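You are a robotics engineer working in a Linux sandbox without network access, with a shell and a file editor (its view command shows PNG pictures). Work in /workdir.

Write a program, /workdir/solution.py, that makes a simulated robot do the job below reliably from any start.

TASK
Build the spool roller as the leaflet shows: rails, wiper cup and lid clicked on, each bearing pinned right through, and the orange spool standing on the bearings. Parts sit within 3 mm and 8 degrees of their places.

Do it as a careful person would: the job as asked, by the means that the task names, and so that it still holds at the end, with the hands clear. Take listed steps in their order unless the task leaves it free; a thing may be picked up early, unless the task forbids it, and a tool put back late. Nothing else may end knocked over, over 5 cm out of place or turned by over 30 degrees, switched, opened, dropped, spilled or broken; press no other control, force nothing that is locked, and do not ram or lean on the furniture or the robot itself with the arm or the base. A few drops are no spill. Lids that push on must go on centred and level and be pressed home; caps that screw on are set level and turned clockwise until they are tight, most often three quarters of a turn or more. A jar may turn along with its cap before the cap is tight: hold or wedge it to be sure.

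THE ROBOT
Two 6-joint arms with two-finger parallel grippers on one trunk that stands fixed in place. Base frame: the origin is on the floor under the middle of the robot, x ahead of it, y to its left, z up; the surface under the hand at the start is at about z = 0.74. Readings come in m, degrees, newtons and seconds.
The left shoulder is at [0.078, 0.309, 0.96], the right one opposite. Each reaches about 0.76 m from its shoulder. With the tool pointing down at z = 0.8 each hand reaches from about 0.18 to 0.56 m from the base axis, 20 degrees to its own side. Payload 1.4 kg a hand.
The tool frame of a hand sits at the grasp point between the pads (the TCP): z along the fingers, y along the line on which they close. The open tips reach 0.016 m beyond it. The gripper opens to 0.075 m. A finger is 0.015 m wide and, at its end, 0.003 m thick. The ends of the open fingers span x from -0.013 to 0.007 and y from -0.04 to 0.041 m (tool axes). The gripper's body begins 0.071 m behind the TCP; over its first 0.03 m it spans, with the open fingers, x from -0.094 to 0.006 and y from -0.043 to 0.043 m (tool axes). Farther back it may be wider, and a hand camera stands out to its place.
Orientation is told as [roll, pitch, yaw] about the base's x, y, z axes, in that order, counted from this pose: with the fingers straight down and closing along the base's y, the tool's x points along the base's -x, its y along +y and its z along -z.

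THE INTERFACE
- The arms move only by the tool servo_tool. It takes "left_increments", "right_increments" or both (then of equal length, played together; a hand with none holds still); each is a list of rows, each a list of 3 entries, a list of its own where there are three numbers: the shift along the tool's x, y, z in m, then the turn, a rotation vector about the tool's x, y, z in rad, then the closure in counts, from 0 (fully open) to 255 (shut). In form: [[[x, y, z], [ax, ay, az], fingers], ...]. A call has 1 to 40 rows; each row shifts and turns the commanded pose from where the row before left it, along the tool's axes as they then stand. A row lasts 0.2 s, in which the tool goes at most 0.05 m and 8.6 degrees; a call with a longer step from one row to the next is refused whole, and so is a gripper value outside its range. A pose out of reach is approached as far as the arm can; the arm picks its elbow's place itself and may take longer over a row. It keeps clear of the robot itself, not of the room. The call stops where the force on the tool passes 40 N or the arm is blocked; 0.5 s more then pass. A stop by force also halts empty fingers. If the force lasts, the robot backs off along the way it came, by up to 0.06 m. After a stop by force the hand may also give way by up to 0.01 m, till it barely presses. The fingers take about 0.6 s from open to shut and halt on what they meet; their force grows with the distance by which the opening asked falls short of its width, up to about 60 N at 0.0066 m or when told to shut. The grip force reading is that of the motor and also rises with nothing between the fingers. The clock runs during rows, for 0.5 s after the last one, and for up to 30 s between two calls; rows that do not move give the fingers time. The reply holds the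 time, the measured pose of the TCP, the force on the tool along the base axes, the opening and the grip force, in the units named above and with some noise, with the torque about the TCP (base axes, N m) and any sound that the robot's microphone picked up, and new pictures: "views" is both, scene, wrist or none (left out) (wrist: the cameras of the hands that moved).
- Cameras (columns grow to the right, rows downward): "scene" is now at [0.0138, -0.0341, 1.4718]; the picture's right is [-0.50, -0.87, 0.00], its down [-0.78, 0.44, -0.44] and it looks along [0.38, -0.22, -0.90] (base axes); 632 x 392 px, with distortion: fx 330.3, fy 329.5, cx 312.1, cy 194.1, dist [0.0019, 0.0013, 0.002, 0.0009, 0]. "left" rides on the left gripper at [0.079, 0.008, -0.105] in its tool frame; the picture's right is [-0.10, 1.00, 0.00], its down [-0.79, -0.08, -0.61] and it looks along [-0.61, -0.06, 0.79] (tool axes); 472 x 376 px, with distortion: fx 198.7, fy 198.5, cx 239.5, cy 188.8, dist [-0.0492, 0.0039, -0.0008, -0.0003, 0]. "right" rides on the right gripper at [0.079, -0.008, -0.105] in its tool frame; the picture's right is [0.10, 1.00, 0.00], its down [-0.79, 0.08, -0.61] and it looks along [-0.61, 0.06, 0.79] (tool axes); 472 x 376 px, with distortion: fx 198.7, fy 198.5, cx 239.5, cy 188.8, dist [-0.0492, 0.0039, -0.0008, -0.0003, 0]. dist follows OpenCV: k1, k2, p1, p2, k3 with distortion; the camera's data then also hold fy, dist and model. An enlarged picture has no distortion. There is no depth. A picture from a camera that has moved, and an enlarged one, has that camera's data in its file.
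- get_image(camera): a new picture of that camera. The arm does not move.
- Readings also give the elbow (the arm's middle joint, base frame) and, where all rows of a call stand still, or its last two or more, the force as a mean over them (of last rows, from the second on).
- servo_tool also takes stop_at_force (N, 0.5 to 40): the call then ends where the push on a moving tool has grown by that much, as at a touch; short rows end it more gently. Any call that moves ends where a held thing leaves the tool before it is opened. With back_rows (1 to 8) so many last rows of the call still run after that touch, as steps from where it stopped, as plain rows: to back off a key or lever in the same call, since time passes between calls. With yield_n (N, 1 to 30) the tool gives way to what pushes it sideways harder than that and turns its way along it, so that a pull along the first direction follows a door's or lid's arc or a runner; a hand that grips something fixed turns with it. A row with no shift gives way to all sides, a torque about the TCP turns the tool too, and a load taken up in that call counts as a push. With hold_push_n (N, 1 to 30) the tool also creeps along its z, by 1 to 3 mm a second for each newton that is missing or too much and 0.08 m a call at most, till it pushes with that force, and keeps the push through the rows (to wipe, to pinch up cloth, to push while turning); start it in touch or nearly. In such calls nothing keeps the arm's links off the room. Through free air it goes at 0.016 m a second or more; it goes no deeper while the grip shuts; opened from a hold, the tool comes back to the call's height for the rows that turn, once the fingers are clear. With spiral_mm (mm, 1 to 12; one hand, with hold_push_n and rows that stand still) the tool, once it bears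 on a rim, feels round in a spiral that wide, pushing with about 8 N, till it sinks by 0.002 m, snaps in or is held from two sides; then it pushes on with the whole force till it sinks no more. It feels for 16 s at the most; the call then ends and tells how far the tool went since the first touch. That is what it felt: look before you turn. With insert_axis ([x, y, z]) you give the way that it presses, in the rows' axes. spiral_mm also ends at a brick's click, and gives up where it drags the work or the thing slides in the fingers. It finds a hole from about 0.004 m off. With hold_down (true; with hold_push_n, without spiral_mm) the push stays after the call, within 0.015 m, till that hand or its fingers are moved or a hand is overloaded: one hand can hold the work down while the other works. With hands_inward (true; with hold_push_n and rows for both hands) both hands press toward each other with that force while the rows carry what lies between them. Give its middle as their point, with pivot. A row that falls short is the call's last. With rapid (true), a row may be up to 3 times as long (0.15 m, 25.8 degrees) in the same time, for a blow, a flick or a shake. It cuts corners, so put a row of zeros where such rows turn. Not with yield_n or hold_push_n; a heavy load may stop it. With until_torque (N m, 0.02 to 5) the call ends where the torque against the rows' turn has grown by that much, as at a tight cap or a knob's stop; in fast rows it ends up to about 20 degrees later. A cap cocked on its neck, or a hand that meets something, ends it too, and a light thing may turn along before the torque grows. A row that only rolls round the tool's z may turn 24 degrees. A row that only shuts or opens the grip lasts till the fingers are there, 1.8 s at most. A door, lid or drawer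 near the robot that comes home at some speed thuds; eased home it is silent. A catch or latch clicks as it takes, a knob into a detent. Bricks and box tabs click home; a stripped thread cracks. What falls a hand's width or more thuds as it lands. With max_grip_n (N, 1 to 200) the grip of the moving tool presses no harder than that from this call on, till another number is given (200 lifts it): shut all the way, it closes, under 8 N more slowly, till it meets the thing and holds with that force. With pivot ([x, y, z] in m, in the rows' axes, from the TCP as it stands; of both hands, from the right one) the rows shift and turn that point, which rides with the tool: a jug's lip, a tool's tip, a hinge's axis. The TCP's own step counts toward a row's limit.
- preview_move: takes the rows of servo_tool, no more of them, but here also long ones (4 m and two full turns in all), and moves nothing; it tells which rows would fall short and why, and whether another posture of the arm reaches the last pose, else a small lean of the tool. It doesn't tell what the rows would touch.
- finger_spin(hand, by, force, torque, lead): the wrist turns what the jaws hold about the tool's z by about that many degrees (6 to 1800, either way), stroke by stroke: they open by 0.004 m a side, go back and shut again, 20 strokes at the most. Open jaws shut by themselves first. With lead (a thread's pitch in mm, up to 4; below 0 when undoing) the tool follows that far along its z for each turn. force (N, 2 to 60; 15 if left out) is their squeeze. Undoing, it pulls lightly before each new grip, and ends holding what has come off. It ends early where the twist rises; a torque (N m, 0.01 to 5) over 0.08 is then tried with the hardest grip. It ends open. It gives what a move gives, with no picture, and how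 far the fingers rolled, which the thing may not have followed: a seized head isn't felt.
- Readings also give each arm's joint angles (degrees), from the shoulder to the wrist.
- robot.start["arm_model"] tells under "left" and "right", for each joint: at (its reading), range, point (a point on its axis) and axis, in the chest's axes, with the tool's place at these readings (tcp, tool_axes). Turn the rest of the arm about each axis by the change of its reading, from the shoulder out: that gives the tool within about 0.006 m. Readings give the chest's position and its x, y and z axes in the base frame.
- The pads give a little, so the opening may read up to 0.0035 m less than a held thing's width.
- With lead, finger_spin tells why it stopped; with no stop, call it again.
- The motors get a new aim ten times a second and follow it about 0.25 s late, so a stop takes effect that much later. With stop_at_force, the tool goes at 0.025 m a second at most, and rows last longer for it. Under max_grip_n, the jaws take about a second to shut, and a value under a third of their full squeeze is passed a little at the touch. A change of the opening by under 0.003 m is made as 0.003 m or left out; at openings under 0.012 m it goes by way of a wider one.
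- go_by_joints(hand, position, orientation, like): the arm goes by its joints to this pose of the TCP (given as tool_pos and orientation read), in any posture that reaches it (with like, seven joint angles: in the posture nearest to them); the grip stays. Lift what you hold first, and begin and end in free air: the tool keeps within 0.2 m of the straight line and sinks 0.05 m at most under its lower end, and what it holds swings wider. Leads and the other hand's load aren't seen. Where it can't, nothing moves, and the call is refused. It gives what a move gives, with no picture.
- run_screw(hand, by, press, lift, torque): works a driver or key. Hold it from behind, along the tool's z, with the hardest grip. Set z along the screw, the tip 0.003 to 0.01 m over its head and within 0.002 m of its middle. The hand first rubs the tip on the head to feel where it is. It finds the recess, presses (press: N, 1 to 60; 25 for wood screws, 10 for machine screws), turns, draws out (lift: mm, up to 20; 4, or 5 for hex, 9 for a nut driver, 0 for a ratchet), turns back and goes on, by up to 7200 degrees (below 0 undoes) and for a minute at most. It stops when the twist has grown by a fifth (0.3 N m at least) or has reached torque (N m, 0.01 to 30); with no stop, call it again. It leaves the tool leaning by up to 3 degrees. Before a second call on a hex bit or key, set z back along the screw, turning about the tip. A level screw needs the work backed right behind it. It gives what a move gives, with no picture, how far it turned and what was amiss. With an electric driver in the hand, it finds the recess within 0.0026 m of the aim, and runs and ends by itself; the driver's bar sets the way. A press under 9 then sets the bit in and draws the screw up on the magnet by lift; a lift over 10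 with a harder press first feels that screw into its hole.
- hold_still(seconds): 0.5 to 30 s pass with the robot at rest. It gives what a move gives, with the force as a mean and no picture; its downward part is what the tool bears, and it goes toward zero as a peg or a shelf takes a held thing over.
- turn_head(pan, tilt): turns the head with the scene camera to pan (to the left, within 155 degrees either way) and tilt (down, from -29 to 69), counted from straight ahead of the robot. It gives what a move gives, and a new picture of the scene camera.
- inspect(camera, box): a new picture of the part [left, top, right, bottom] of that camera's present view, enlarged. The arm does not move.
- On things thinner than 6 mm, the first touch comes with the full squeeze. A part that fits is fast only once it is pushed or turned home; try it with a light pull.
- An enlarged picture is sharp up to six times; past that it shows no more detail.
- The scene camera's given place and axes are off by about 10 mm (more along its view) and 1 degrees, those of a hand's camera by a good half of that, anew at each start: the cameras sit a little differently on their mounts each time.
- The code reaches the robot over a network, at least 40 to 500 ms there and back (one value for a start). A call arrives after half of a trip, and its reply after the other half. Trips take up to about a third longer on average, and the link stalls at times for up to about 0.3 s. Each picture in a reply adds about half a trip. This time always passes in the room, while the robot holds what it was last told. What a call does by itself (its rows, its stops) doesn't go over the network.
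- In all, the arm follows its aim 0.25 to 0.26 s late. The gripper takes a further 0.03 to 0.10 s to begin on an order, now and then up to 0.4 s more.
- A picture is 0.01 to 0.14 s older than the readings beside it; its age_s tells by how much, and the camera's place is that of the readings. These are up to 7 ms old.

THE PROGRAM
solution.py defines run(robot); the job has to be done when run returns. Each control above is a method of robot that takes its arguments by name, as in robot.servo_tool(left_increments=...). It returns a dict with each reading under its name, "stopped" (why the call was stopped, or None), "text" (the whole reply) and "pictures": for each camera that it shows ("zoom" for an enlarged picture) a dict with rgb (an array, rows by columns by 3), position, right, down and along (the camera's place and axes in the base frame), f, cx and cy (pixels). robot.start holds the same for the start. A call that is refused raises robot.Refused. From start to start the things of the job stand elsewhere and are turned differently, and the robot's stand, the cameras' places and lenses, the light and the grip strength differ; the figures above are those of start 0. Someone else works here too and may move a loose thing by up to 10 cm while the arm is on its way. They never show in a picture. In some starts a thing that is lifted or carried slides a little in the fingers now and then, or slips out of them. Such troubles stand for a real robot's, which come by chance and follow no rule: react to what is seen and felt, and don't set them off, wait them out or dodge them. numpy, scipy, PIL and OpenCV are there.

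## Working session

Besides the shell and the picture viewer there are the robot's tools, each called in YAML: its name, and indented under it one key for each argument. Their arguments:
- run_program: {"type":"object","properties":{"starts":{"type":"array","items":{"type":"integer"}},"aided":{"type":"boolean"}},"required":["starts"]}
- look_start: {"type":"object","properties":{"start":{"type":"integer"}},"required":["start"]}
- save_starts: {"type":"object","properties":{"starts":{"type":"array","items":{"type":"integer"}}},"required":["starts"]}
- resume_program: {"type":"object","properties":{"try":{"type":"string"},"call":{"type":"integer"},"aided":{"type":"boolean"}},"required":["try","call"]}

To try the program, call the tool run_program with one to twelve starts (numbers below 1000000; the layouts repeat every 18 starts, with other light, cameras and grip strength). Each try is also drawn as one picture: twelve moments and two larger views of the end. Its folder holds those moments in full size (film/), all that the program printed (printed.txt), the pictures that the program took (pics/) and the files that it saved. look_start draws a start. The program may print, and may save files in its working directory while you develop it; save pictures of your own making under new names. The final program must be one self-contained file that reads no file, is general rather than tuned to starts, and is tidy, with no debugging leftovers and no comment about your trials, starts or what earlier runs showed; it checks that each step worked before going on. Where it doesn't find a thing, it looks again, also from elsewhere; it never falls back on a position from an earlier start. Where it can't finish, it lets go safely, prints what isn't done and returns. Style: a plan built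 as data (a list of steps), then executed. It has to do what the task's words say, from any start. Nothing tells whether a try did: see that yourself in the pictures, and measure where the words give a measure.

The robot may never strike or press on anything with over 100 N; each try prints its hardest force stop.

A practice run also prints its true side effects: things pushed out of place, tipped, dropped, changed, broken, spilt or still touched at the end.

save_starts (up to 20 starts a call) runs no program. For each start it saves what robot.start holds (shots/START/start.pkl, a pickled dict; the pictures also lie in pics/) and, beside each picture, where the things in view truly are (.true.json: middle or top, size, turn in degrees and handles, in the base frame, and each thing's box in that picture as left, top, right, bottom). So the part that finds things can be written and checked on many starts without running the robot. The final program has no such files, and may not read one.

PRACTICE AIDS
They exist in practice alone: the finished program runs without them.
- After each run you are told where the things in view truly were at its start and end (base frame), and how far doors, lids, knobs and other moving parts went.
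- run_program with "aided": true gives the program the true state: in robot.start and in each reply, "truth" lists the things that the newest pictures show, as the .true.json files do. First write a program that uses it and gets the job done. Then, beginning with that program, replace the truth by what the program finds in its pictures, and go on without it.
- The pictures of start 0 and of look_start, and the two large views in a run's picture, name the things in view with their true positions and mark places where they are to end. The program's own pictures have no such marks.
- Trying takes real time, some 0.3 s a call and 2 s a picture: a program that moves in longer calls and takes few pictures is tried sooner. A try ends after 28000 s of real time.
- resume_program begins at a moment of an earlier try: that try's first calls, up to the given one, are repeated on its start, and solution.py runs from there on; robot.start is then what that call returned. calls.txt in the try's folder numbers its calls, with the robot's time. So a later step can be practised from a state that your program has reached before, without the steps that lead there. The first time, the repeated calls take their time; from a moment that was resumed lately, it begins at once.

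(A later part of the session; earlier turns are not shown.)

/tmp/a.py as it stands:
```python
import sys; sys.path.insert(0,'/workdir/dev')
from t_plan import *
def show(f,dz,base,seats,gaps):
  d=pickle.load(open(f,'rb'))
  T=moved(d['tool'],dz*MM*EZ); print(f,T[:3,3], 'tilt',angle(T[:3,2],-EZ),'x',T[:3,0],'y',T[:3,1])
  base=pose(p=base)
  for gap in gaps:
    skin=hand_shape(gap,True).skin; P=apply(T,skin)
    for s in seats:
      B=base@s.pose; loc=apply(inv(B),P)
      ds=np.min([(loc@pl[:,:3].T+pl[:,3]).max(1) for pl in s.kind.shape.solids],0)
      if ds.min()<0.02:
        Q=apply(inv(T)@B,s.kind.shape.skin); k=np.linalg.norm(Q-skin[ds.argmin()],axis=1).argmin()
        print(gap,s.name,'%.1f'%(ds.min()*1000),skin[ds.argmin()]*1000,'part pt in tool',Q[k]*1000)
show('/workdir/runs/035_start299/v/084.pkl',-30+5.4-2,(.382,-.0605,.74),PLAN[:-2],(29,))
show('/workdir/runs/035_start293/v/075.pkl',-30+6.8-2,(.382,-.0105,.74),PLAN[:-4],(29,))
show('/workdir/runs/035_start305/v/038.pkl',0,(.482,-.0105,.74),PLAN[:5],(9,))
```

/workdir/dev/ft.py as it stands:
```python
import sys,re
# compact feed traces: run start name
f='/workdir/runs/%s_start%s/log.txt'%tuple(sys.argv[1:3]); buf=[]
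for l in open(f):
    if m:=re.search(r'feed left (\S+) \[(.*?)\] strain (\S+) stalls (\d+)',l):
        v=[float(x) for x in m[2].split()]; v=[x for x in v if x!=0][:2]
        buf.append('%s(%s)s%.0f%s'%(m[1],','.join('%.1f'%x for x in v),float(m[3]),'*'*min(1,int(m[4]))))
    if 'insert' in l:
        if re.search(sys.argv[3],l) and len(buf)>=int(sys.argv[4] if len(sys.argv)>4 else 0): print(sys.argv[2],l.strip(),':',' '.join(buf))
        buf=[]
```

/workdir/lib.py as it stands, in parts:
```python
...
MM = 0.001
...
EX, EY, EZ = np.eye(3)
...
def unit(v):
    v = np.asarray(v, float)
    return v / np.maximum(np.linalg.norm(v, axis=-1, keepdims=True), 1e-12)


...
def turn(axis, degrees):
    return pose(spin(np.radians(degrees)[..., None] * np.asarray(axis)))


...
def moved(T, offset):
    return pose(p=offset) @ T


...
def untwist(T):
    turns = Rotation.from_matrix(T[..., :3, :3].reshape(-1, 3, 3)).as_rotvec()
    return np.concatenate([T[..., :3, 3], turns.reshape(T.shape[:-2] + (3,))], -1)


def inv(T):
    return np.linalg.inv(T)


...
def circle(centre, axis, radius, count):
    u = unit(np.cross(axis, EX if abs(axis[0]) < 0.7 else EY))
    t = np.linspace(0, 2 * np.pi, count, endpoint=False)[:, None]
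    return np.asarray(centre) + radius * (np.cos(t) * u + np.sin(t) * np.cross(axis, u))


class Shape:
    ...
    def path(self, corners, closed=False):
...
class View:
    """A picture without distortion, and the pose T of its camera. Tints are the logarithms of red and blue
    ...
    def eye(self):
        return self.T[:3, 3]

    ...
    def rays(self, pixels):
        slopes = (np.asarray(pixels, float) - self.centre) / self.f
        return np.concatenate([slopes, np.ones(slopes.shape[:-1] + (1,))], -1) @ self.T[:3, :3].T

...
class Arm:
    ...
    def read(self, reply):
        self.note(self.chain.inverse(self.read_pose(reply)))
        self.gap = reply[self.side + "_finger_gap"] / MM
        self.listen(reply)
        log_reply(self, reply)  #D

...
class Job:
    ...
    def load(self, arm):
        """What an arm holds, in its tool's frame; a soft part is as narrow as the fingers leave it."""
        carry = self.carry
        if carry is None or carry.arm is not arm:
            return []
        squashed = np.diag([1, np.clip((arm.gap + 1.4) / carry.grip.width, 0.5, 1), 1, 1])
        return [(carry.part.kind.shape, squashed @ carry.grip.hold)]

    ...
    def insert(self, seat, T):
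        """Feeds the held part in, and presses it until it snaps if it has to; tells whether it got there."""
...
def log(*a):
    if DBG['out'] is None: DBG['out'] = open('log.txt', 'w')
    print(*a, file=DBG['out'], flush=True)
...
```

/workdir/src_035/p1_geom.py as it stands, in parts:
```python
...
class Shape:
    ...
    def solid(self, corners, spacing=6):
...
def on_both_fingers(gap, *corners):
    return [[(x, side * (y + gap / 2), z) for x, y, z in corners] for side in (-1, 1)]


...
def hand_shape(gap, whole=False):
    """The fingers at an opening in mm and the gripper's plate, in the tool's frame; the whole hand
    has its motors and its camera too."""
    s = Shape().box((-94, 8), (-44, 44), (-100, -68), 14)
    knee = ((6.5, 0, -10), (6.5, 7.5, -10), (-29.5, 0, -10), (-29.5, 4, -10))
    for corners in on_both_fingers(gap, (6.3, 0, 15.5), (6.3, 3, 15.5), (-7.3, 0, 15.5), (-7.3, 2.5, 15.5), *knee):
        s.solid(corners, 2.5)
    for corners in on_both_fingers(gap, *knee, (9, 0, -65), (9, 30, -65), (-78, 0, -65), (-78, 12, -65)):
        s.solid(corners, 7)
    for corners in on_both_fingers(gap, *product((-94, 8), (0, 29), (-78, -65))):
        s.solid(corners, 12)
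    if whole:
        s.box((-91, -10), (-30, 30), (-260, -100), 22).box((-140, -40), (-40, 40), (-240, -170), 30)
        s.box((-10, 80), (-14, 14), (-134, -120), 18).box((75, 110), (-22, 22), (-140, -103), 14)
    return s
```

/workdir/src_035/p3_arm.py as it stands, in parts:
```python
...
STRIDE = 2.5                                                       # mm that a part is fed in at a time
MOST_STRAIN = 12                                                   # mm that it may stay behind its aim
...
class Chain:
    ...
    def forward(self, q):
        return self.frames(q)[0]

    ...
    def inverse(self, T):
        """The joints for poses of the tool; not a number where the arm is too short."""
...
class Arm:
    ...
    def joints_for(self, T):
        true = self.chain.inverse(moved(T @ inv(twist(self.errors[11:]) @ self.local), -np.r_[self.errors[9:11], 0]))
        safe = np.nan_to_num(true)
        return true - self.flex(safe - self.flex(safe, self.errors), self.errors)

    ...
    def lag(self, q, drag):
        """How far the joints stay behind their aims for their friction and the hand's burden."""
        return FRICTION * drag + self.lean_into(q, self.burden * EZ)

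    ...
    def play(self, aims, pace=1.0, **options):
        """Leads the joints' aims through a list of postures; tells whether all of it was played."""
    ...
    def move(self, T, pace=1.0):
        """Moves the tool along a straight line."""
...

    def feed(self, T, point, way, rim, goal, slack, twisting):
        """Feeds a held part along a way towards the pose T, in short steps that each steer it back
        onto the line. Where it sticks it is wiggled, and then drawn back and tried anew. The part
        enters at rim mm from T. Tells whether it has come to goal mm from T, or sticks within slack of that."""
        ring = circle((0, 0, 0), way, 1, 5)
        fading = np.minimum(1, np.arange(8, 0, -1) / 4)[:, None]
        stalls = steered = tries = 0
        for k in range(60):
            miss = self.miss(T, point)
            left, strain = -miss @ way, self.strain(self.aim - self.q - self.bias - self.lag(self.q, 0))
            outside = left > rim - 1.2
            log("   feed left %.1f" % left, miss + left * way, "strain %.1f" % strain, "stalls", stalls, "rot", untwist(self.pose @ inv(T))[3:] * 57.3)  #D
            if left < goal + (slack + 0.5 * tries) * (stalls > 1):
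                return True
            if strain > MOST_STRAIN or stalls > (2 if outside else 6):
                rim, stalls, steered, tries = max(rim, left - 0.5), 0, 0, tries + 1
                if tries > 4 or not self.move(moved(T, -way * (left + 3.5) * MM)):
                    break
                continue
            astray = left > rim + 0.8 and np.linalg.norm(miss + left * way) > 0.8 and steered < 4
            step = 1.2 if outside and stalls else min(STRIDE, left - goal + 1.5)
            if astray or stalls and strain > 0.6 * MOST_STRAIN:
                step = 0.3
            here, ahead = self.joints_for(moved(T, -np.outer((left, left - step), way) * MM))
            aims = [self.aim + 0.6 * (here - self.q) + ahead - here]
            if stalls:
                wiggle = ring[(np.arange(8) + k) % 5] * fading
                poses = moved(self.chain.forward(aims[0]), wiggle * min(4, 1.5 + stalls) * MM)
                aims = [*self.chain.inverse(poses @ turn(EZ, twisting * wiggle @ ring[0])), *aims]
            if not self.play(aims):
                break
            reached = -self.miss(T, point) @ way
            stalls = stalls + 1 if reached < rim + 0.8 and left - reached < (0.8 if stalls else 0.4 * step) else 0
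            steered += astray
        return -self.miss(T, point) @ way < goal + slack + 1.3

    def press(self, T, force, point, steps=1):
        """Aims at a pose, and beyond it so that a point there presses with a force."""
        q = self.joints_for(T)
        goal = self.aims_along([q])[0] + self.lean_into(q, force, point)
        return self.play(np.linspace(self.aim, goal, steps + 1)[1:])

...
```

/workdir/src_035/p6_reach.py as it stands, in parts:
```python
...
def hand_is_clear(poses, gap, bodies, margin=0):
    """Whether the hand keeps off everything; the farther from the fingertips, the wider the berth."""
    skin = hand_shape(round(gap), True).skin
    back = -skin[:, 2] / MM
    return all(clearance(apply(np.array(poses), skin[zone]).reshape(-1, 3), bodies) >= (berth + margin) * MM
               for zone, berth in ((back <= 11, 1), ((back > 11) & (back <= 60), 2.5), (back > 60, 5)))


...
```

View /tmp/m.png

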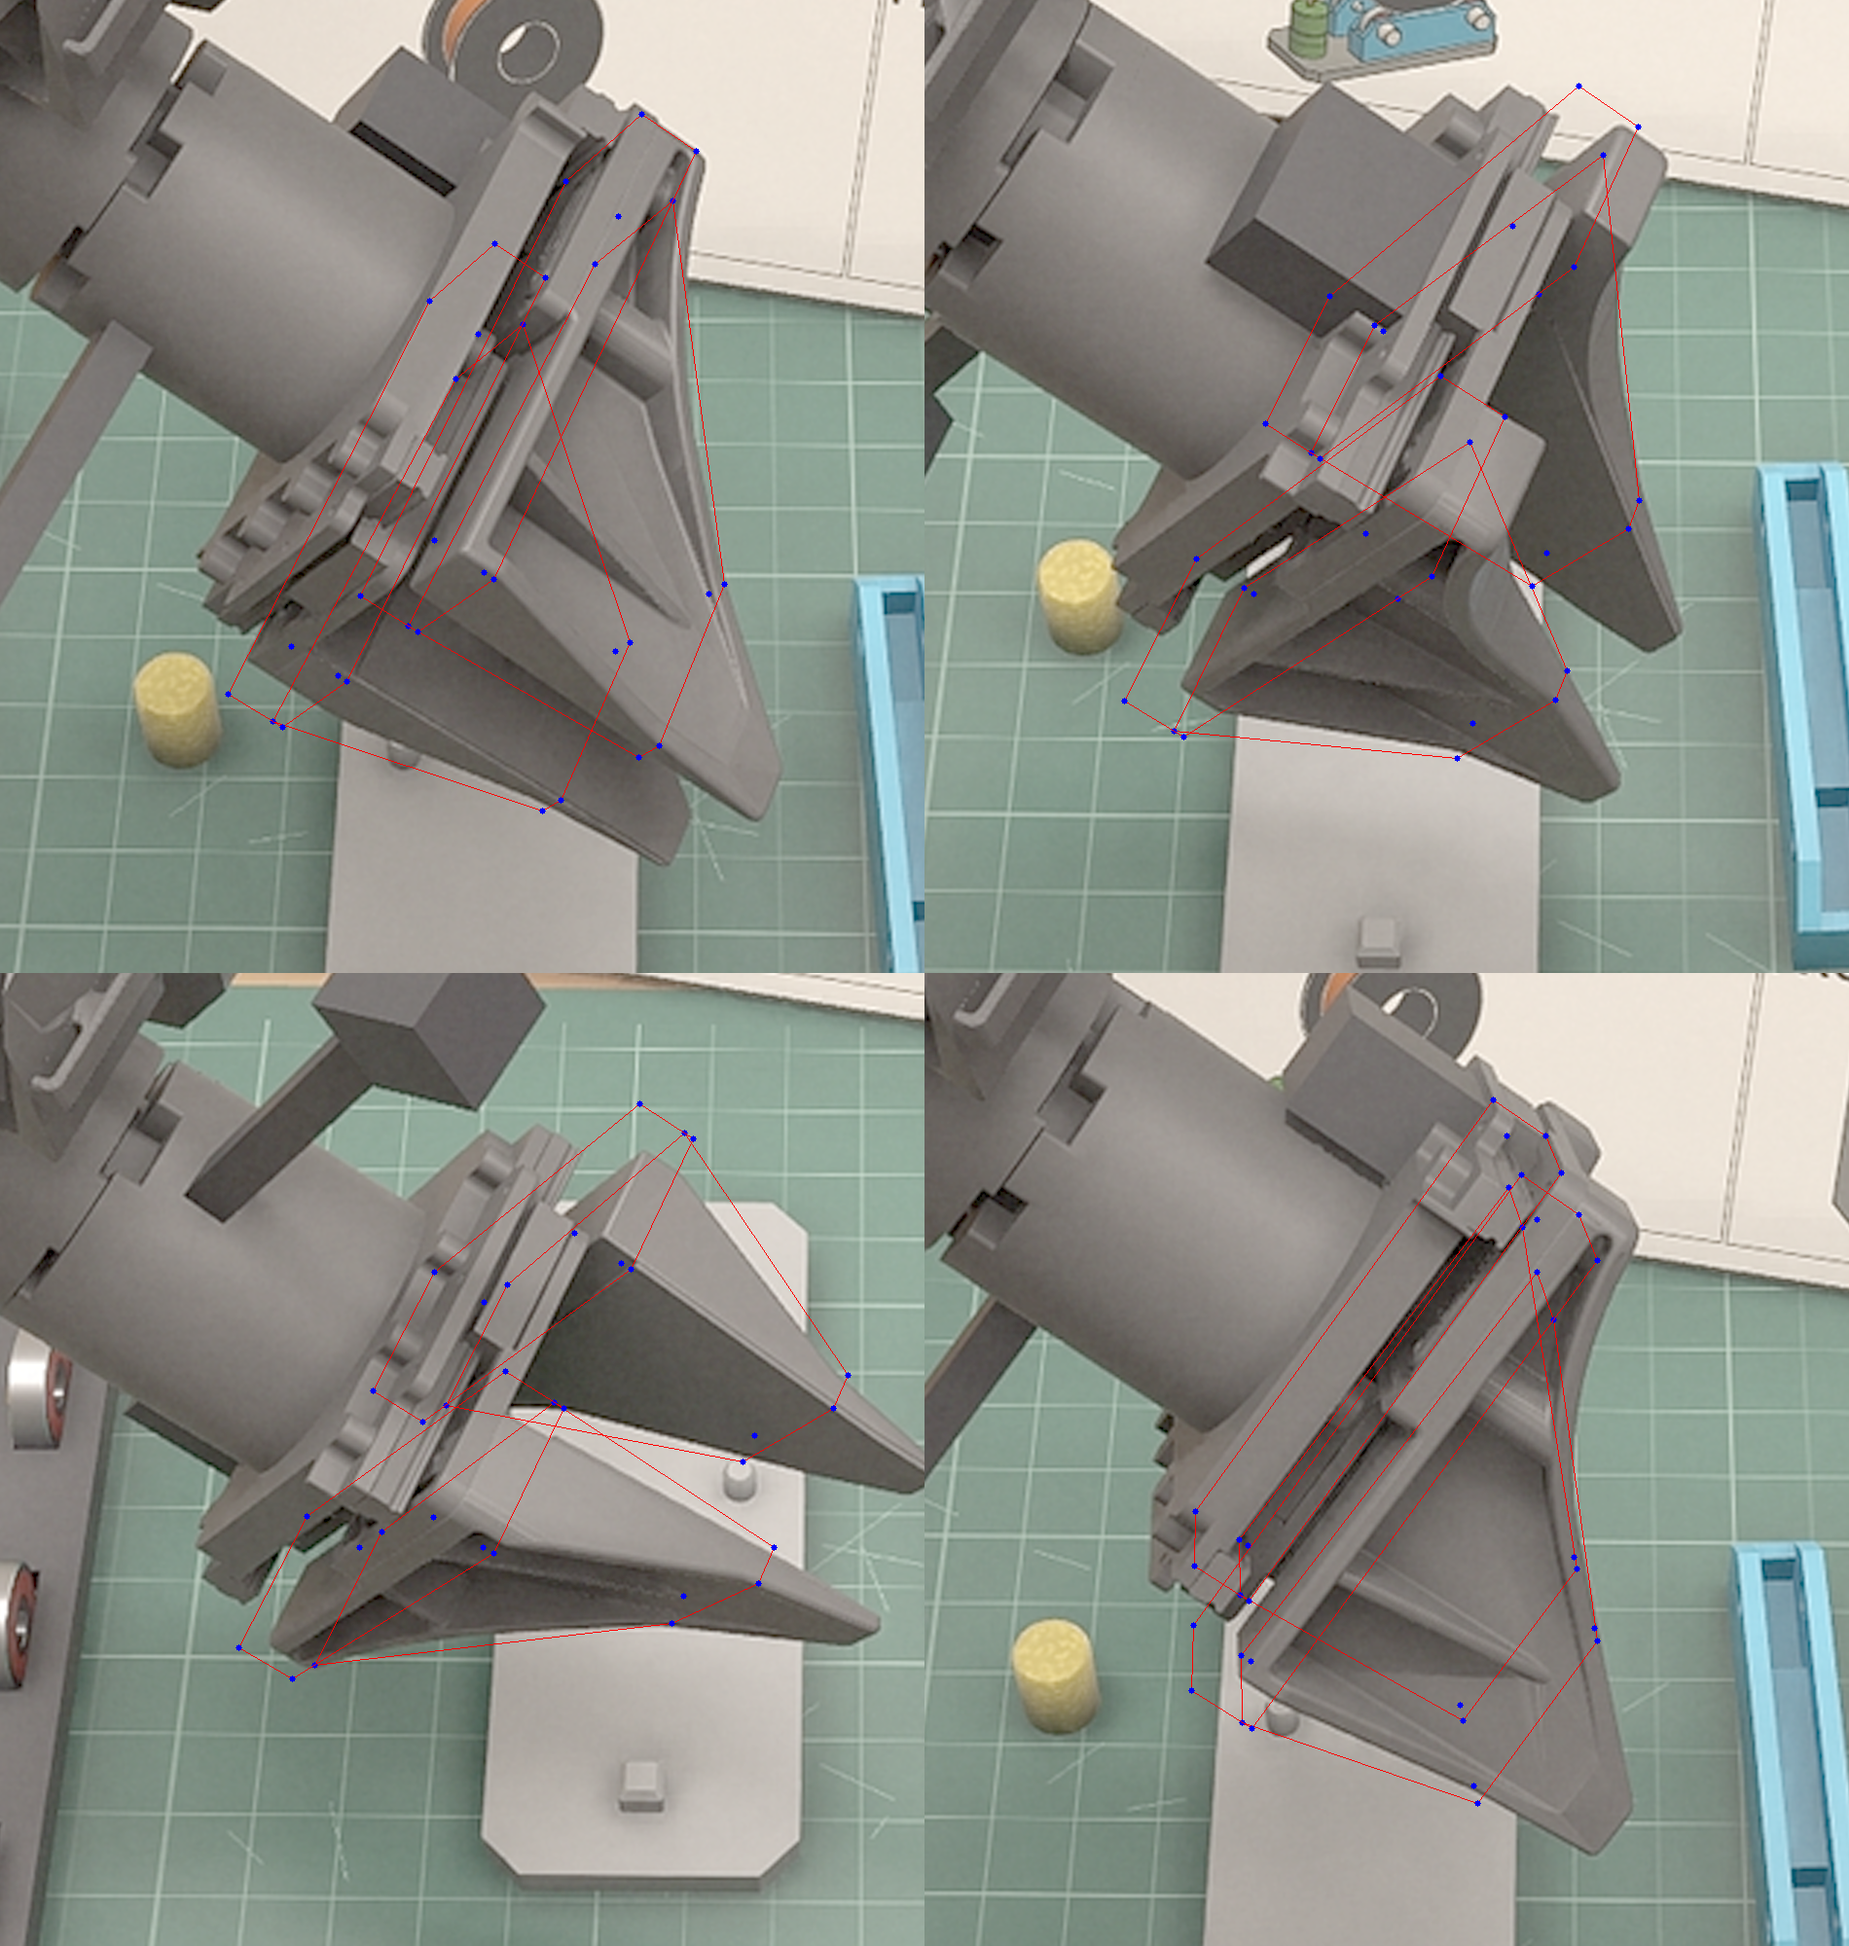

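```bash
cd /workdir && cat > /tmp/c.py <<'E'
import sys,glob; sys.path.insert(0,'/workdir')
from lib import *
D=[pickle.load(open(f,'rb')) for f in sorted(glob.glob('/workdir/runs/036_start9/hand*.pkl'))]
V=[]
for d in D:
    v=View(d['picture']); v.T=inv(d['tool'])@d['T']; V.append(v)
def px(k,x,y):
    s=1900/1876; x=x*s-950*(k%2)+400; y=y*s-1000*(k//2)+100
    return np.array([x,y])/3-.5
def on_y(k,x,y,Y):
    v=V[k]; r=v.rays(px(k,x,y)); return (v.eye+r*(Y*MM-v.eye[1])/r[1])/MM
def tri(obs):
    A=np.zeros((3,3)); b=np.zeros(3)
    for k,x,y in obs:
        r=unit(V[k].rays(px(k,x,y))); M=np.eye(3)-np.outer(r,r); A+=M; b+=M@V[k].eye
    return np.linalg.solve(A,b)/MM
print([v.eye.round(3) for v in V], D[0]['gap'])
g=D[0]['gap']/2
print('tip', tri([(0,770,832),(1,1615,812),(2,875,1668),(3,1618,1882)]), tri([(0,793,780),(1,1643,797),(3,1656,1840)]))
for Y in (g,-g): print(on_y(1,1565,447,Y), on_y(1,1655,248,-Y))
print('outer back', tri([(0,715,165),(1,1515,552),(3,1662,1252)]))
print('outer front', tri([(0,475,555),(2,470,1545)]))
E
python3 /tmp/c.py
```

```text
[array([ 0.28, -0.52, -0.19]), array([-0.52, -0.28, -0.18]), array([ 0.52,  0.28, -0.19]), array([-0.17, -0.57, -0.18])] 30.2
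tip [ 2.37 -1.94 18.67] [ -5.87 -16.71  15.67]
[-38.54  15.1  -33.61] [-145.11  -15.1   -66.55]
[-88.24 -15.1  -49.01] [-101.95   15.1   -53.17]
outer back [-93.55 -37.52 -51.17]
outer front [-33.32  23.02 -48.42]
```

```bash
cd /workdir && python3 - <<'E'
p='src/p1_geom.py'; s=open(p).read()
s=s.replace("""(9, 30, -65), (-78, 0, -65), (-78, 12, -65)):
        s.solid(corners, 7)
    for corners in on_both_fingers(gap, *product((-94, 8), (0, 29), (-78, -65))):
        s.solid(corners, 12)
""","""(9, 30, -65), (-78, 0, -65), (-78, 28, -65)):
        s.solid(corners, 7)
    heel = ((-94, 0, -48), (-94, 27, -48), (-55, 0, -38), (-55, 18, -38))
    for corners in on_both_fingers(gap, *heel, *product((-94, 8), (0, 29), (-78, -65))):
        s.solid(corners, 10)
""")
open(p,'w').write(s)
p='src/p6_reach.py'; s=open(p).read()
s=s.replace("    back = -skin[:, 2] / MM\n","    back = np.maximum(-skin[:, 2] / MM, -skin[:, 0] / MM - 20)\n")
open(p,'w').write(s)
E
python3 build.py lib; python3 /tmp/a.py; cd dev;  (timeout 560 python3 t_plan.py 0 1 2 3 4 5 6 7 8 > /tmp/pa2.txt 2>&1 & timeout 560 python3 t_plan.py 9 10 11 12 13 14 15 16 17 > /tmp/pb2.txt 2>&1; wait); cat /tmp/pa2.txt /tmp/pb2.txt | sed -E 's/\([0-9]+,[0-9]+\)//g'; python3 t_top.py 4 9
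```

```text
/workdir/runs/035_start299/v/084.pkl [ 0.28 -0.15  0.76] tilt 14.908532349510796 x [-0.84 -0.48  0.26] y [-0.5   0.87  0.  ]
29 left rail 15.1 [-94.   43.5 -65. ] part pt in tool [-109.61   50.97  -53.47]
29 right rail -1.2 [-94.   14.5 -48. ] part pt in tool [-91.63  14.82 -45.63]
29 near left bearing 17.5 [-94.  44. -68.] part pt in tool [-112.68   55.2   -58.2 ]
29 near right bearing -0.7 [-94.  28. -48.] part pt in tool [-94.    30.25 -47.59]
29 near right pin 1.2 [-94.   14.5 -48. ] part pt in tool [-94.33  12.99 -47.83]
29 wiper cup 12.9 [-75.8   37.3  -43.33] part pt in tool [-73.88  52.   -35.16]
29 felt plug 12.1 [-66.8   42.43 -55.93] part pt in tool [-68.17  54.45 -44.5 ]
/workdir/runs/035_start293/v/075.pkl [0.29 0.07 0.77] tilt 14.93767893228777 x [-0.48  0.84  0.26] y [0.87 0.49 0.  ]
29 left rail 0.7 [-94.   41.5 -48. ] part pt in tool [-98.13  40.92 -48.38]
29 right rail 10.7 [-94.   14.5 -56. ] part pt in tool [-106.83   12.36  -50.82]
29 near left bearing -1.8 [-81.    28.   -44.67] part pt in tool [-81.41  26.28 -46.26]
29 near right bearing 14.6 [-94.   14.5 -66. ] part pt in tool [-111.4    10.85  -55.97]
29 near left pin 1.9 [-75.8   37.3  -43.33] part pt in tool [-75.88  38.58 -41.65]
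29 near right pin 15.0 [-94.  19. -48.] part pt in tool [-109.55   19.43  -45.06]
/workdir/runs/035_start305/v/038.pkl [ 0.46 -0.03  0.83] tilt 19.971380091335142 x [-0.94  0.01 -0.34] y [ 0.01  1.   -0.01]
0 7s ra:R0 ra:R1 be:R1 be:R1 be:R2 be:R2 pi:L3 pi:L1 pi:L4>R1 pi:L4>R1 cu:R0 pl:R0 li:R0 sp:R1
1 8s ra:R1 ra:R4 be:R2 be:L1 be:L3 be:L2 pi:L2 pi:L1 pi:L4>R1 pi:L4>R1 cu:R0 pl:R0 li:R0 sp:R1
2 6s ra:R2 ra:R2 be:R3 be:L2 be:R4 be:L4 pi:L3 pi:L2 pi:L5>R1 pi:L5>R1 cu:R0 pl:L4e32 li:R0 sp:R1
3 6s ra:R2 ra:R1 be:R3 be:L2 be:R5e33 be:L4 pi:L3 pi:L2 pi:L5>R1 pi:L5>R1 cu:R0 pl:R0 li:R0 sp:R1
4 8s ra:R4 ra:R5 be:L2 be:L1 be:L2 be:L2 pi:L2 pi:L1 pi:L16>R12 pi:L5>R1 cu:L0 pl:L0 li:L0 sp:R3
5 47s ra:R0 ra:R7[11s]>R0 be:L0 be:L0 be:L1 be:L0 pi:L1 pi:L1 pi:L4>R1 pi:L4>R1 cu:L4[16s]>L0 pl:L0 li:R4[11s]>R0 sp:R0
6 6s ra:R0 ra:R0 be:R1 be:R1 be:R2 be:R3 pi:L3 pi:L1 pi:L4>R1 pi:L4>R1 cu:R0 pl:R2 li:R0 sp:R1
7 7s ra:L2 ra:R3 be:L2 be:L1 be:L2 be:L2 pi:L2 pi:L1 pi:L16>R12 pi:L5>R1 cu:L0 pl:L0 li:L0 sp:R3
8 9s ra:R1 ra:L3 be:L1 be:L0 be:L1 be:L1 pi:L1 pi:L1 pi:L4>R1 pi:L4>R1 cu:R0 pl:L0 li:R0 sp:R1
9 7s ra:L1 ra:R2 be:L0 be:L0 be:L1 be:L0 pi:L1 pi:L1 pi:L4>R1 pi:L4>R1 cu:L0 pl:L0 li:R0 sp:R1
10 7s ra:R4 ra:R19>R9>R5 be:R3 be:L2 be:R5 be:L4 pi:L3 pi:L2 pi:L5>R1 pi:L5>R1 cu:R1 pl:R0 li:R0 sp:R1
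11 21s ra:R0 ra:L2 be:R1 be:L0 be:R1 be:L1 pi:L1 pi:L1 pi:L4>R1 pi:L4>R1 cu:R0 pl:L0 li:R4[11s]>R0 sp:R0
12 6s ra:R1 ra:R1 be:L1 be:L1 be:L2 be:L1 pi:L2 pi:L1 pi:L4>R1 pi:L4>R1 cu:R0 pl:L0 li:R0 sp:R1
13 7s ra:L2 ra:R3e30 be:L2 be:L1 be:L2 be:L2 pi:L2 pi:L1 pi:L15>R12 pi:L5>R1 cu:L0 pl:L0 li:R1 sp:R3
14 5s ra:L1 ra:R1 be:L0 be:L0 be:L1 be:L0 pi:L1 pi:L1 pi:L4>R1 pi:L4>R1 cu:L0 pl:L0 li:R0 sp:R1
15 6s ra:L1 ra:R1 be:L1 be:L1 be:L2 be:L1 pi:L2 pi:L1 pi:L5>R1 pi:L4>R1 cu:L0 pl:R0 li:R0 sp:R1
16 5s ra:L0 ra:R1 be:L0 be:L0 be:L1 be:L0 pi:L1 pi:L1 pi:L4>R1 pi:L4>R1 cu:L0 pl:L0 li:R0 sp:R1
17 6s ra:R1 ra:R2 be:L1 be:L1 be:L2 be:L1 pi:L2 pi:L1 pi:L4>R1 pi:L4>R1 cu:L0 pl:R3 li:R0 sp:R1
4 pin 2 [ 0.38 -0.09] r10(15,44)T>l1 seat 1s
4 bearing 2 [ 0.38 -0.09] r22(35,48)T>l2 seat 4s
4 cup 1 [ 0.38 -0.09] l11(30,45)T>l0 seat 2s
4 cup 2 [ 0.38 -0.09] r20(30,40)T>l10(30,45)T>l0 seat 3s
4 lid 1 [0.38 0.07] l10(30,45)T>l0 seat 1s
4 plug 1 [ 0.38 -0.09] r11(45,30)T>l0 seat 1s
9 pin 2 [ 0.28 -0.03] r9(15,44)T>l1 seat 1s
9 bearing 2 [ 0.3  -0.03] l21(45,38)T>l0 seat 6s
9 cup 1 [ 0.28 -0.03] l10(45,25)T>l0 seat 1s
9 cup 2 [ 0.28 -0.03] r19(30,40)T>l9(45,25)T>l0 seat 4s
9 lid 1 [0.28 0.03] l10(45,25)T>l0 seat 1s
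9 plug 1 [ 0.3  -0.03] l10(45,25)T>l0 seat 1s
```

```bash
cd /workdir; cat dev/slides.py; for r in 032 034 035; do python3 dev/slides.py $r; done 2>&1 | cut -c1-200 | head -70
```

```text
import sys; sys.path.insert(0,'/workdir/dev')
from fits import *
for p in sys.argv[1:]:
  for r in runs(p):
    out=[]; firm=None
    for d in r.fits():
        if d['what']=='firm': firm=d
        if d['what']=='slid':
            b=d if d['match']>firm['match']+0.08 else firm
            x=untwist(inv(b['frame'])@b['change']@b['frame'])/spread(1,1)
            if np.hypot(x[0],x[2])>3 or abs(x[4])>5 or b['match']<0.5: out.append('%s#%d %.2f(%.0f,%.0f,%.0f°)'%(d['kind'].name if d['kind'] else '?',d['n'],b['match'],x[0],x[2],x[4]))
    print(p,r.name,'; '.join(out))
032 253 ?#64 0.46(1,1,-0°); ?#65 0.46(-0,-0,1°)
032 254 
032 255 ?#64 0.43(0,0,1°); ?#65 0.45(-0,0,0°)
032 258 
032 259 ?#66 0.55(-1,3,0°); ?#67 0.69(-2,2,-2°)
032 260 ?#64 0.49(-0,-0,0°)
032 263 
032 264 rail#15 0.85(1,3,-1°); ?#65 0.43(-1,-0,2°)
032 265 lid#68 0.81(-2,4,-1°)
032 266 rail#11 0.83(0,22,-1°); ?#65 0.61(21,7,-0°); ?#66 0.64(13,6,-0°); ?#67 0.66(12,4,0°); ?#68 0.91(7,7,-3°); ?#70 0.87(5,3,-1°)
032 267 ?#68 0.48(1,1,0°); ?#69 0.66(-5,5,-2°)
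032 268 lid#68 0.85(-2,2,-1°)
034 258 rail#11 0.88(-0,20,1°)
034 269 rail#11 0.89(1,27,0°)
034 270 
034 272 
034 274 
034 275 
034 279 rail#11 0.87(1,22,0°)
034 280 
034 283 
034 284 lid#70 0.79(-1,3,-1°)
034 285 
034 286 lid#68 0.81(-3,3,-1°)
035 288 
035 289 rail#12 0.85(1,4,-3°)
035 290 
035 291 
035 292 
035 293 
035 295 
035 296 
035 298 
035 299 
035 301 lid#86 0.68(4,-5,-3°)
035 305 
```

```bash
cd /workdir && python3 dev/ft.py 035 293 cup 5; python3 dev/ft.py 035 289 cup 20;  python3 dev/ft.py 035 290 lid 20; python3 dev/ft.py 035 301 rail 20; grep -E "key " runs/03[45]_*/log.txt | sed 's/runs\///; s/\/log.txt//' | tr '\n' ';'
```

```text
293 insert wiper cup False left 10.2 clicks 0 : 13.8(-0.3,-0.7)s2 11.3(0.7,-2.1)s3 10.0(-1.7,-0.9)s2 10.2(-0.3,-0.2)s2 10.0(-0.1,-0.4)s4 10.0(-0.0,-0.5)s6 9.8(0.2,-0.1)s9* 9.9(-0.3,-0.8)s9 9.8(-0.1,-0.7)s10* 9.8(0.6,-0.2)s10* 9.8(0.9,-0.1)s10 9.8(0.8,0.0)s11 9.5(0.6,-0.1)s13* 9.7(-2.3,1.1)s2 9.2(-0.7,-0.2)s3* 11.0(2.6,-2.3)s7 11.1(1.7,-2.0)s8 10.9(0.4,0.3)s8 10.2(0.2,0.3)s9 9.9(0.3,0.2)s11 9.6(0.3,0.2)s13* 13.2(1.9,-0.8)s2 15.4(1.0,-0.6)s2 15.8(1.2,0.1)s3 16.2(1.2,-0.3)s4 16.7(1.1,-0.4)s4 15.8(1.3,0.2)s6 15.4(1.5,-0.4)s8 12.8(1.4,-0.5)s9 10.5(1.0,-1.0)s9 10.1(0.8,-0.8)s11 9.6(0.8,-1.1)s13* 11.8(-2.2,2.1)s2 13.6(-0.3,0.5)s3 13.6(0.8,-1.3)s6 13.2(1.5,-1.6)s7 13.2(0.9,-0.9)s7 13.3(-0.1,0.8)s7 12.9(0.7,0.0)s9 11.5(1.5,-1.6)s11 10.1(1.4,-1.0)s12 14.3(1.2,-0.8)s2 16.1(1.7,-1.6)s2 17.5(1.9,-1.4)s4 17.7(0.6,-0.4)s4 17.7(1.5,-1.0)s7 18.1(0.8,-1.0)s8 16.2(-0.5,0.2)s8 14.8(-0.2,0.0)s9 11.8(0.4,-0.2)s9 10.0(-0.4,0.1)s9 10.1(-0.1,-0.1)s11* 10.2(0.4,0.1)s12*
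293 insert wiper cup True left 1.5 clicks 1 : 14.4(0.7,-0.1)s3 9.8(-0.9,1.5)s2 8.9(0.1,0.4)s2 8.5(0.3,-0.2)s2* 5.5(-0.2,0.1)s2 3.9(-0.7,-0.2)s1 2.5(-0.4,0.0)s2
289 insert wiper cup True left 1.8 clicks 1 : 13.5(0.9,0.2)s2 13.1(0.7,0.3)s2 12.3(1.6,1.1)s3 10.7(0.5,0.7)s2 10.7(0.5,0.4)s3 10.5(0.6,0.4)s5 10.3(0.4,0.6)s7 10.2(0.4,0.6)s9 10.1(0.4,0.6)s12 9.6(0.3,0.1)s14* 12.6(-1.0,-0.2)s2 11.7(0.7,0.9)s2 10.4(-1.1,-0.5)s1 10.0(-1.5,-0.3)s1 11.9(0.1,1.3)s2 11.5(1.2,2.0)s4 10.1(0.6,1.2)s6 10.3(0.7,1.4)s8 10.2(0.7,1.3)s11 9.8(0.6,1.5)s13* 11.6(-0.6,0.5)s2 11.2(-0.5,0.3)s3 10.9(0.2,1.1)s5 10.9(0.1,1.0)s5 10.5(0.0,0.7)s5 10.6(0.1,1.0)s8 10.4(-0.1,0.7)s8 10.5(0.1,1.1)s10 10.3(-0.1,0.8)s11 10.0(-0.1,0.7)s13* 13.0(-0.1,0.8)s2 15.1(0.6,1.3)s2 15.5(0.5,0.9)s3 15.4(0.3,1.0)s3 15.6(-0.4,0.3)s3 15.2(0.8,1.1)s5 15.1(1.2,0.6)s8 12.1(0.1,-0.1)s7 10.3(0.0,-0.3)s8 7.8(-1.0,-1.0)s8 5.1(-1.1,-1.2)s7 2.8(-0.7,-0.8)s8
290 insert wiper lid True left 0.2 clicks 1 : 20.2(0.5,-0.4)s3 19.2(-0.1,0.1)s4 13.1(-1.7,-0.2)s1 10.9(-1.1,0.2)s2 10.7(-1.0,0.3)s2 11.2(-0.6,0.5)s2 10.6(0.5,0.9)s1 11.2(0.8,1.4)s2 8.4(-0.0,1.0)s2 7.3(0.3,0.9)s3 5.8(-0.1,0.7)s4 6.0(0.2,0.5)s7* 5.6(-0.1,0.6)s8* 5.6(0.0,0.5)s8* 6.3(-0.9,0.3)s3 5.9(-0.8,0.3)s4* 6.1(1.6,1.5)s6* 6.7(-0.1,0.7)s7* 11.3(-1.1,0.3)s3 11.2(-1.1,0.3)s3 11.8(-0.2,0.9)s2 11.8(-0.2,0.9)s1 11.9(-0.1,0.9)s0 11.5(0.6,1.4)s2 9.7(0.7,1.1)s3 7.0(-0.0,0.2)s3 6.3(0.5,0.1)s4* 6.4(2.0,0.7)s6* 6.2(1.9,0.4)s8* 8.0(0.7,-0.6)s2 9.3(0.8,0.1)s3 8.9(1.0,-0.1)s4 8.8(1.2,-0.1)s5 8.8(1.1,0.0)s6 8.8(0.9,0.0)s6 8.8(0.1,0.0)s8 8.2(0.7,0.4)s10 6.2(0.8,0.5)s10 6.3(0.7,0.5)s13* 10.3(-0.6,0.0)s2 10.0(-0.4,0.2)s2 9.5(1.3,0.4)s4 9.8(1.1,0.9)s4 9.9(1.1,0.9)s5 9.8(0.3,0.8)s5 10.1(0.1,0.7)s6 9.6(0.4,0.9)s8 7.2(-0.3,0.4)s7 5.2(-0.2,-0.4)s8 5.1(-0.6,0.2)s10* 1.1(-0.9,-0.1)s6
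301 insert right rail True left 0.8 clicks 1 : 6.8(-0.8,-0.1)s3 8.8(-0.1,0.6)s7* 10.1(0.6,2.2)s10 9.8(0.2,1.5)s10 9.6(-0.1,1.3)s10 9.1(0.1,1.4)s12* 15.0(-3.0,-1.1)s3 18.9(0.6,1.6)s4 15.2(-0.3,1.1)s3 14.9(-0.4,1.1)s2 15.1(-0.4,0.9)s2 11.2(-0.9,0.3)s2 8.8(-0.6,0.0)s2 8.2(-0.3,0.2)s2* 9.7(2.2,1.7)s5* 9.3(2.6,1.5)s7* 12.3(1.7,1.1)s3 11.2(0.3,-0.1)s3 10.7(0.2,-0.1)s4 10.1(1.1,0.2)s5 9.9(1.6,0.6)s6 9.9(1.6,0.6)s6 9.5(0.0,-0.5)s6 8.9(-0.2,-0.2)s8* 9.2(1.3,1.0)s8* 9.1(0.6,0.8)s9* 15.4(0.1,0.9)s3 16.5(0.9,1.2)s2 16.9(0.9,1.7)s2 16.8(-0.8,0.3)s2 15.5(-1.1,0.4)s1 15.1(-1.1,-0.0)s2 12.1(0.9,1.3)s2 6.7(-1.0,-0.5)s2 8.6(0.9,0.6)s2* 5.5(-0.6,-0.8)s1 5.7(0.0,-0.6)s3* 1.8(-0.1,-0.5)s2
034_start258:  key 84.6 support 0.79;034_start269:  key 74.6 support 0.61;034_start270:  key 40.5 support 0.76;034_start272:  key 26.9 support 0.80;034_start274:  key 70.3 support 0.81;034_start275:  key 21.8 support 0.83;034_start279:  key 33.4 support 0.80;034_start280:  key 34.9 support 0.78;034_start283:  key -1.9 support 0.81;034_start284:  key 34.1 support 0.77;034_start285:  key 80.8 support 0.80;034_start286:  key 23.2 support 0.81;035_start288:  key 40.1 support 0.78;035_start289:  key 20.5 support 0.76;035_start290:  key 26.5 support 0.79;035_start291:  key 26.6 support 0.79;035_start292:  key 70.4 support 0.79;035_start293:  key 22.4 support 0.82;035_start295:  key 32.4 support 0.56;035_start296:  key 88.5 support 0.80;035_start298:  key 25.1 support 0.75;035_start299:  key 82.7 support 0.81;035_start301:  key -1.9 support 0.81;035_start305:  key 67.6 support 0.81;
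```

```bash
cd /workdir && python3 - <<'E'
p='src/p3_arm.py'; s=open(p).read()
old=s[s.index("    def feed(self"):s.index("    def press(self")]
new='''    def feed(self, T, point, way, rim, goal, slack, twisting):
        """Feeds a held part along a way towards the pose T, in short steps that each steer it back onto
        the line. Where it sticks it is wiggled, and then drawn back and tried anew, a little to one side
        if it has not entered, which it does at rim mm from T. Tells whether it has come to goal mm from T,
        or sticks within slack of that."""
        ring = circle((0, 0, 0), way, 1, 5)
        fading = np.minimum(1, np.arange(8, 0, -1) / 4)[:, None]
        line, stalls, steered, tries = T, 0, 0, 0
        for k in range(70):
            miss = self.miss(line, point)
            left, strain = -miss @ way, self.strain(self.aim - self.q - self.bias - self.lag(self.q, 0))
            outside = left > rim - 1.2
            log("   feed left %.1f" % left, self.miss(T, point) + left * way, "strain %.1f" % strain, "stalls", stalls, "rot", untwist(self.pose @ inv(T))[3:] * 57.3)  #D
            if left < goal + (slack + 0.5 * tries) * (stalls > 1):
                return True
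            if strain > MOST_STRAIN or stalls > (2 if outside else 6):
                rim, stalls, steered, tries = max(rim, left + 0.3), 0, 0, tries + 1
                line = moved(T, 1.3 * MM * ring[2 * tries % 5]) if outside else line
                if tries > 5 or not self.move(moved(line, -way * (left + 3.5) * MM)):
                    break
                continue
            astray = left > rim + 1.2 and np.linalg.norm(miss + left * way) > 0.8 and steered < 4
            step = 1.2 if outside and stalls else min(STRIDE, left - goal + 1.5)
            if astray or stalls and strain > 0.6 * MOST_STRAIN:
                step = 0.3
            here, ahead = self.joints_for(moved(line, -np.outer((left, left - step), way) * MM))
            aims = [self.aim + 0.6 * (here - self.q) + ahead - here]
            if stalls:
                wiggle = ring[(np.arange(8) + k) % 5] * fading
                poses = moved(self.chain.forward(aims[0]), wiggle * min(4, 1.5 + stalls) * MM)
                aims = [*self.chain.inverse(poses @ turn(EZ, twisting * wiggle @ ring[0])), *aims]
            if not self.play(aims):
                break
            reached = -self.miss(T, point) @ way
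            stalls = stalls + 1 if reached < rim + 1.2 and left - reached < (0.8 if stalls else 0.4 * step) else 0
            steered += astray
        return -self.miss(T, point) @ way < goal + slack + 1.3

'''
s=s.replace(old,new); open(p,'w').write(s)
E
python3 build.py final && python3 dev/lint.py | grep -v "unused local"; python3 build.py dev; rm -rf src_037; cp -r src src_037; cat dev/nfeeds.py | head -30
```

```text
unused globals []
unknown attrs {'append': 488}
unused attrs []
long lines []
import sys,glob,re,collections
D=collections.defaultdict(list)
for run in sys.argv[1:]:
  for f in sorted(glob.glob('/workdir/runs/%s_*/log.txt'%run)):
    s=f.split('start')[1][:3]; n=0; mx=0
    for l in open(f):
        if m:=re.search(r'feed left.*strain (\S+)',l): n+=1; mx=max(mx,float(m[1]))
        if m:=re.search(r'insert (.*?)(\w+) (True|False) left (\S+)',l): D[m[2]].append((n,s,m[3][0],float(m[4]),mx)); n=mx=0
for k,v in D.items():
    v.sort(reverse=True); print('%-8s n %d med %d | '%(k,len(v),v[len(v)//2][0]),' '.join('%d(%s%s %.0f)'%x[:4] for x in v[:6]),'| left max %.1f'%max(x[3] for x in v),'False:',[x[1] for x in v if x[2]=='F'])
```

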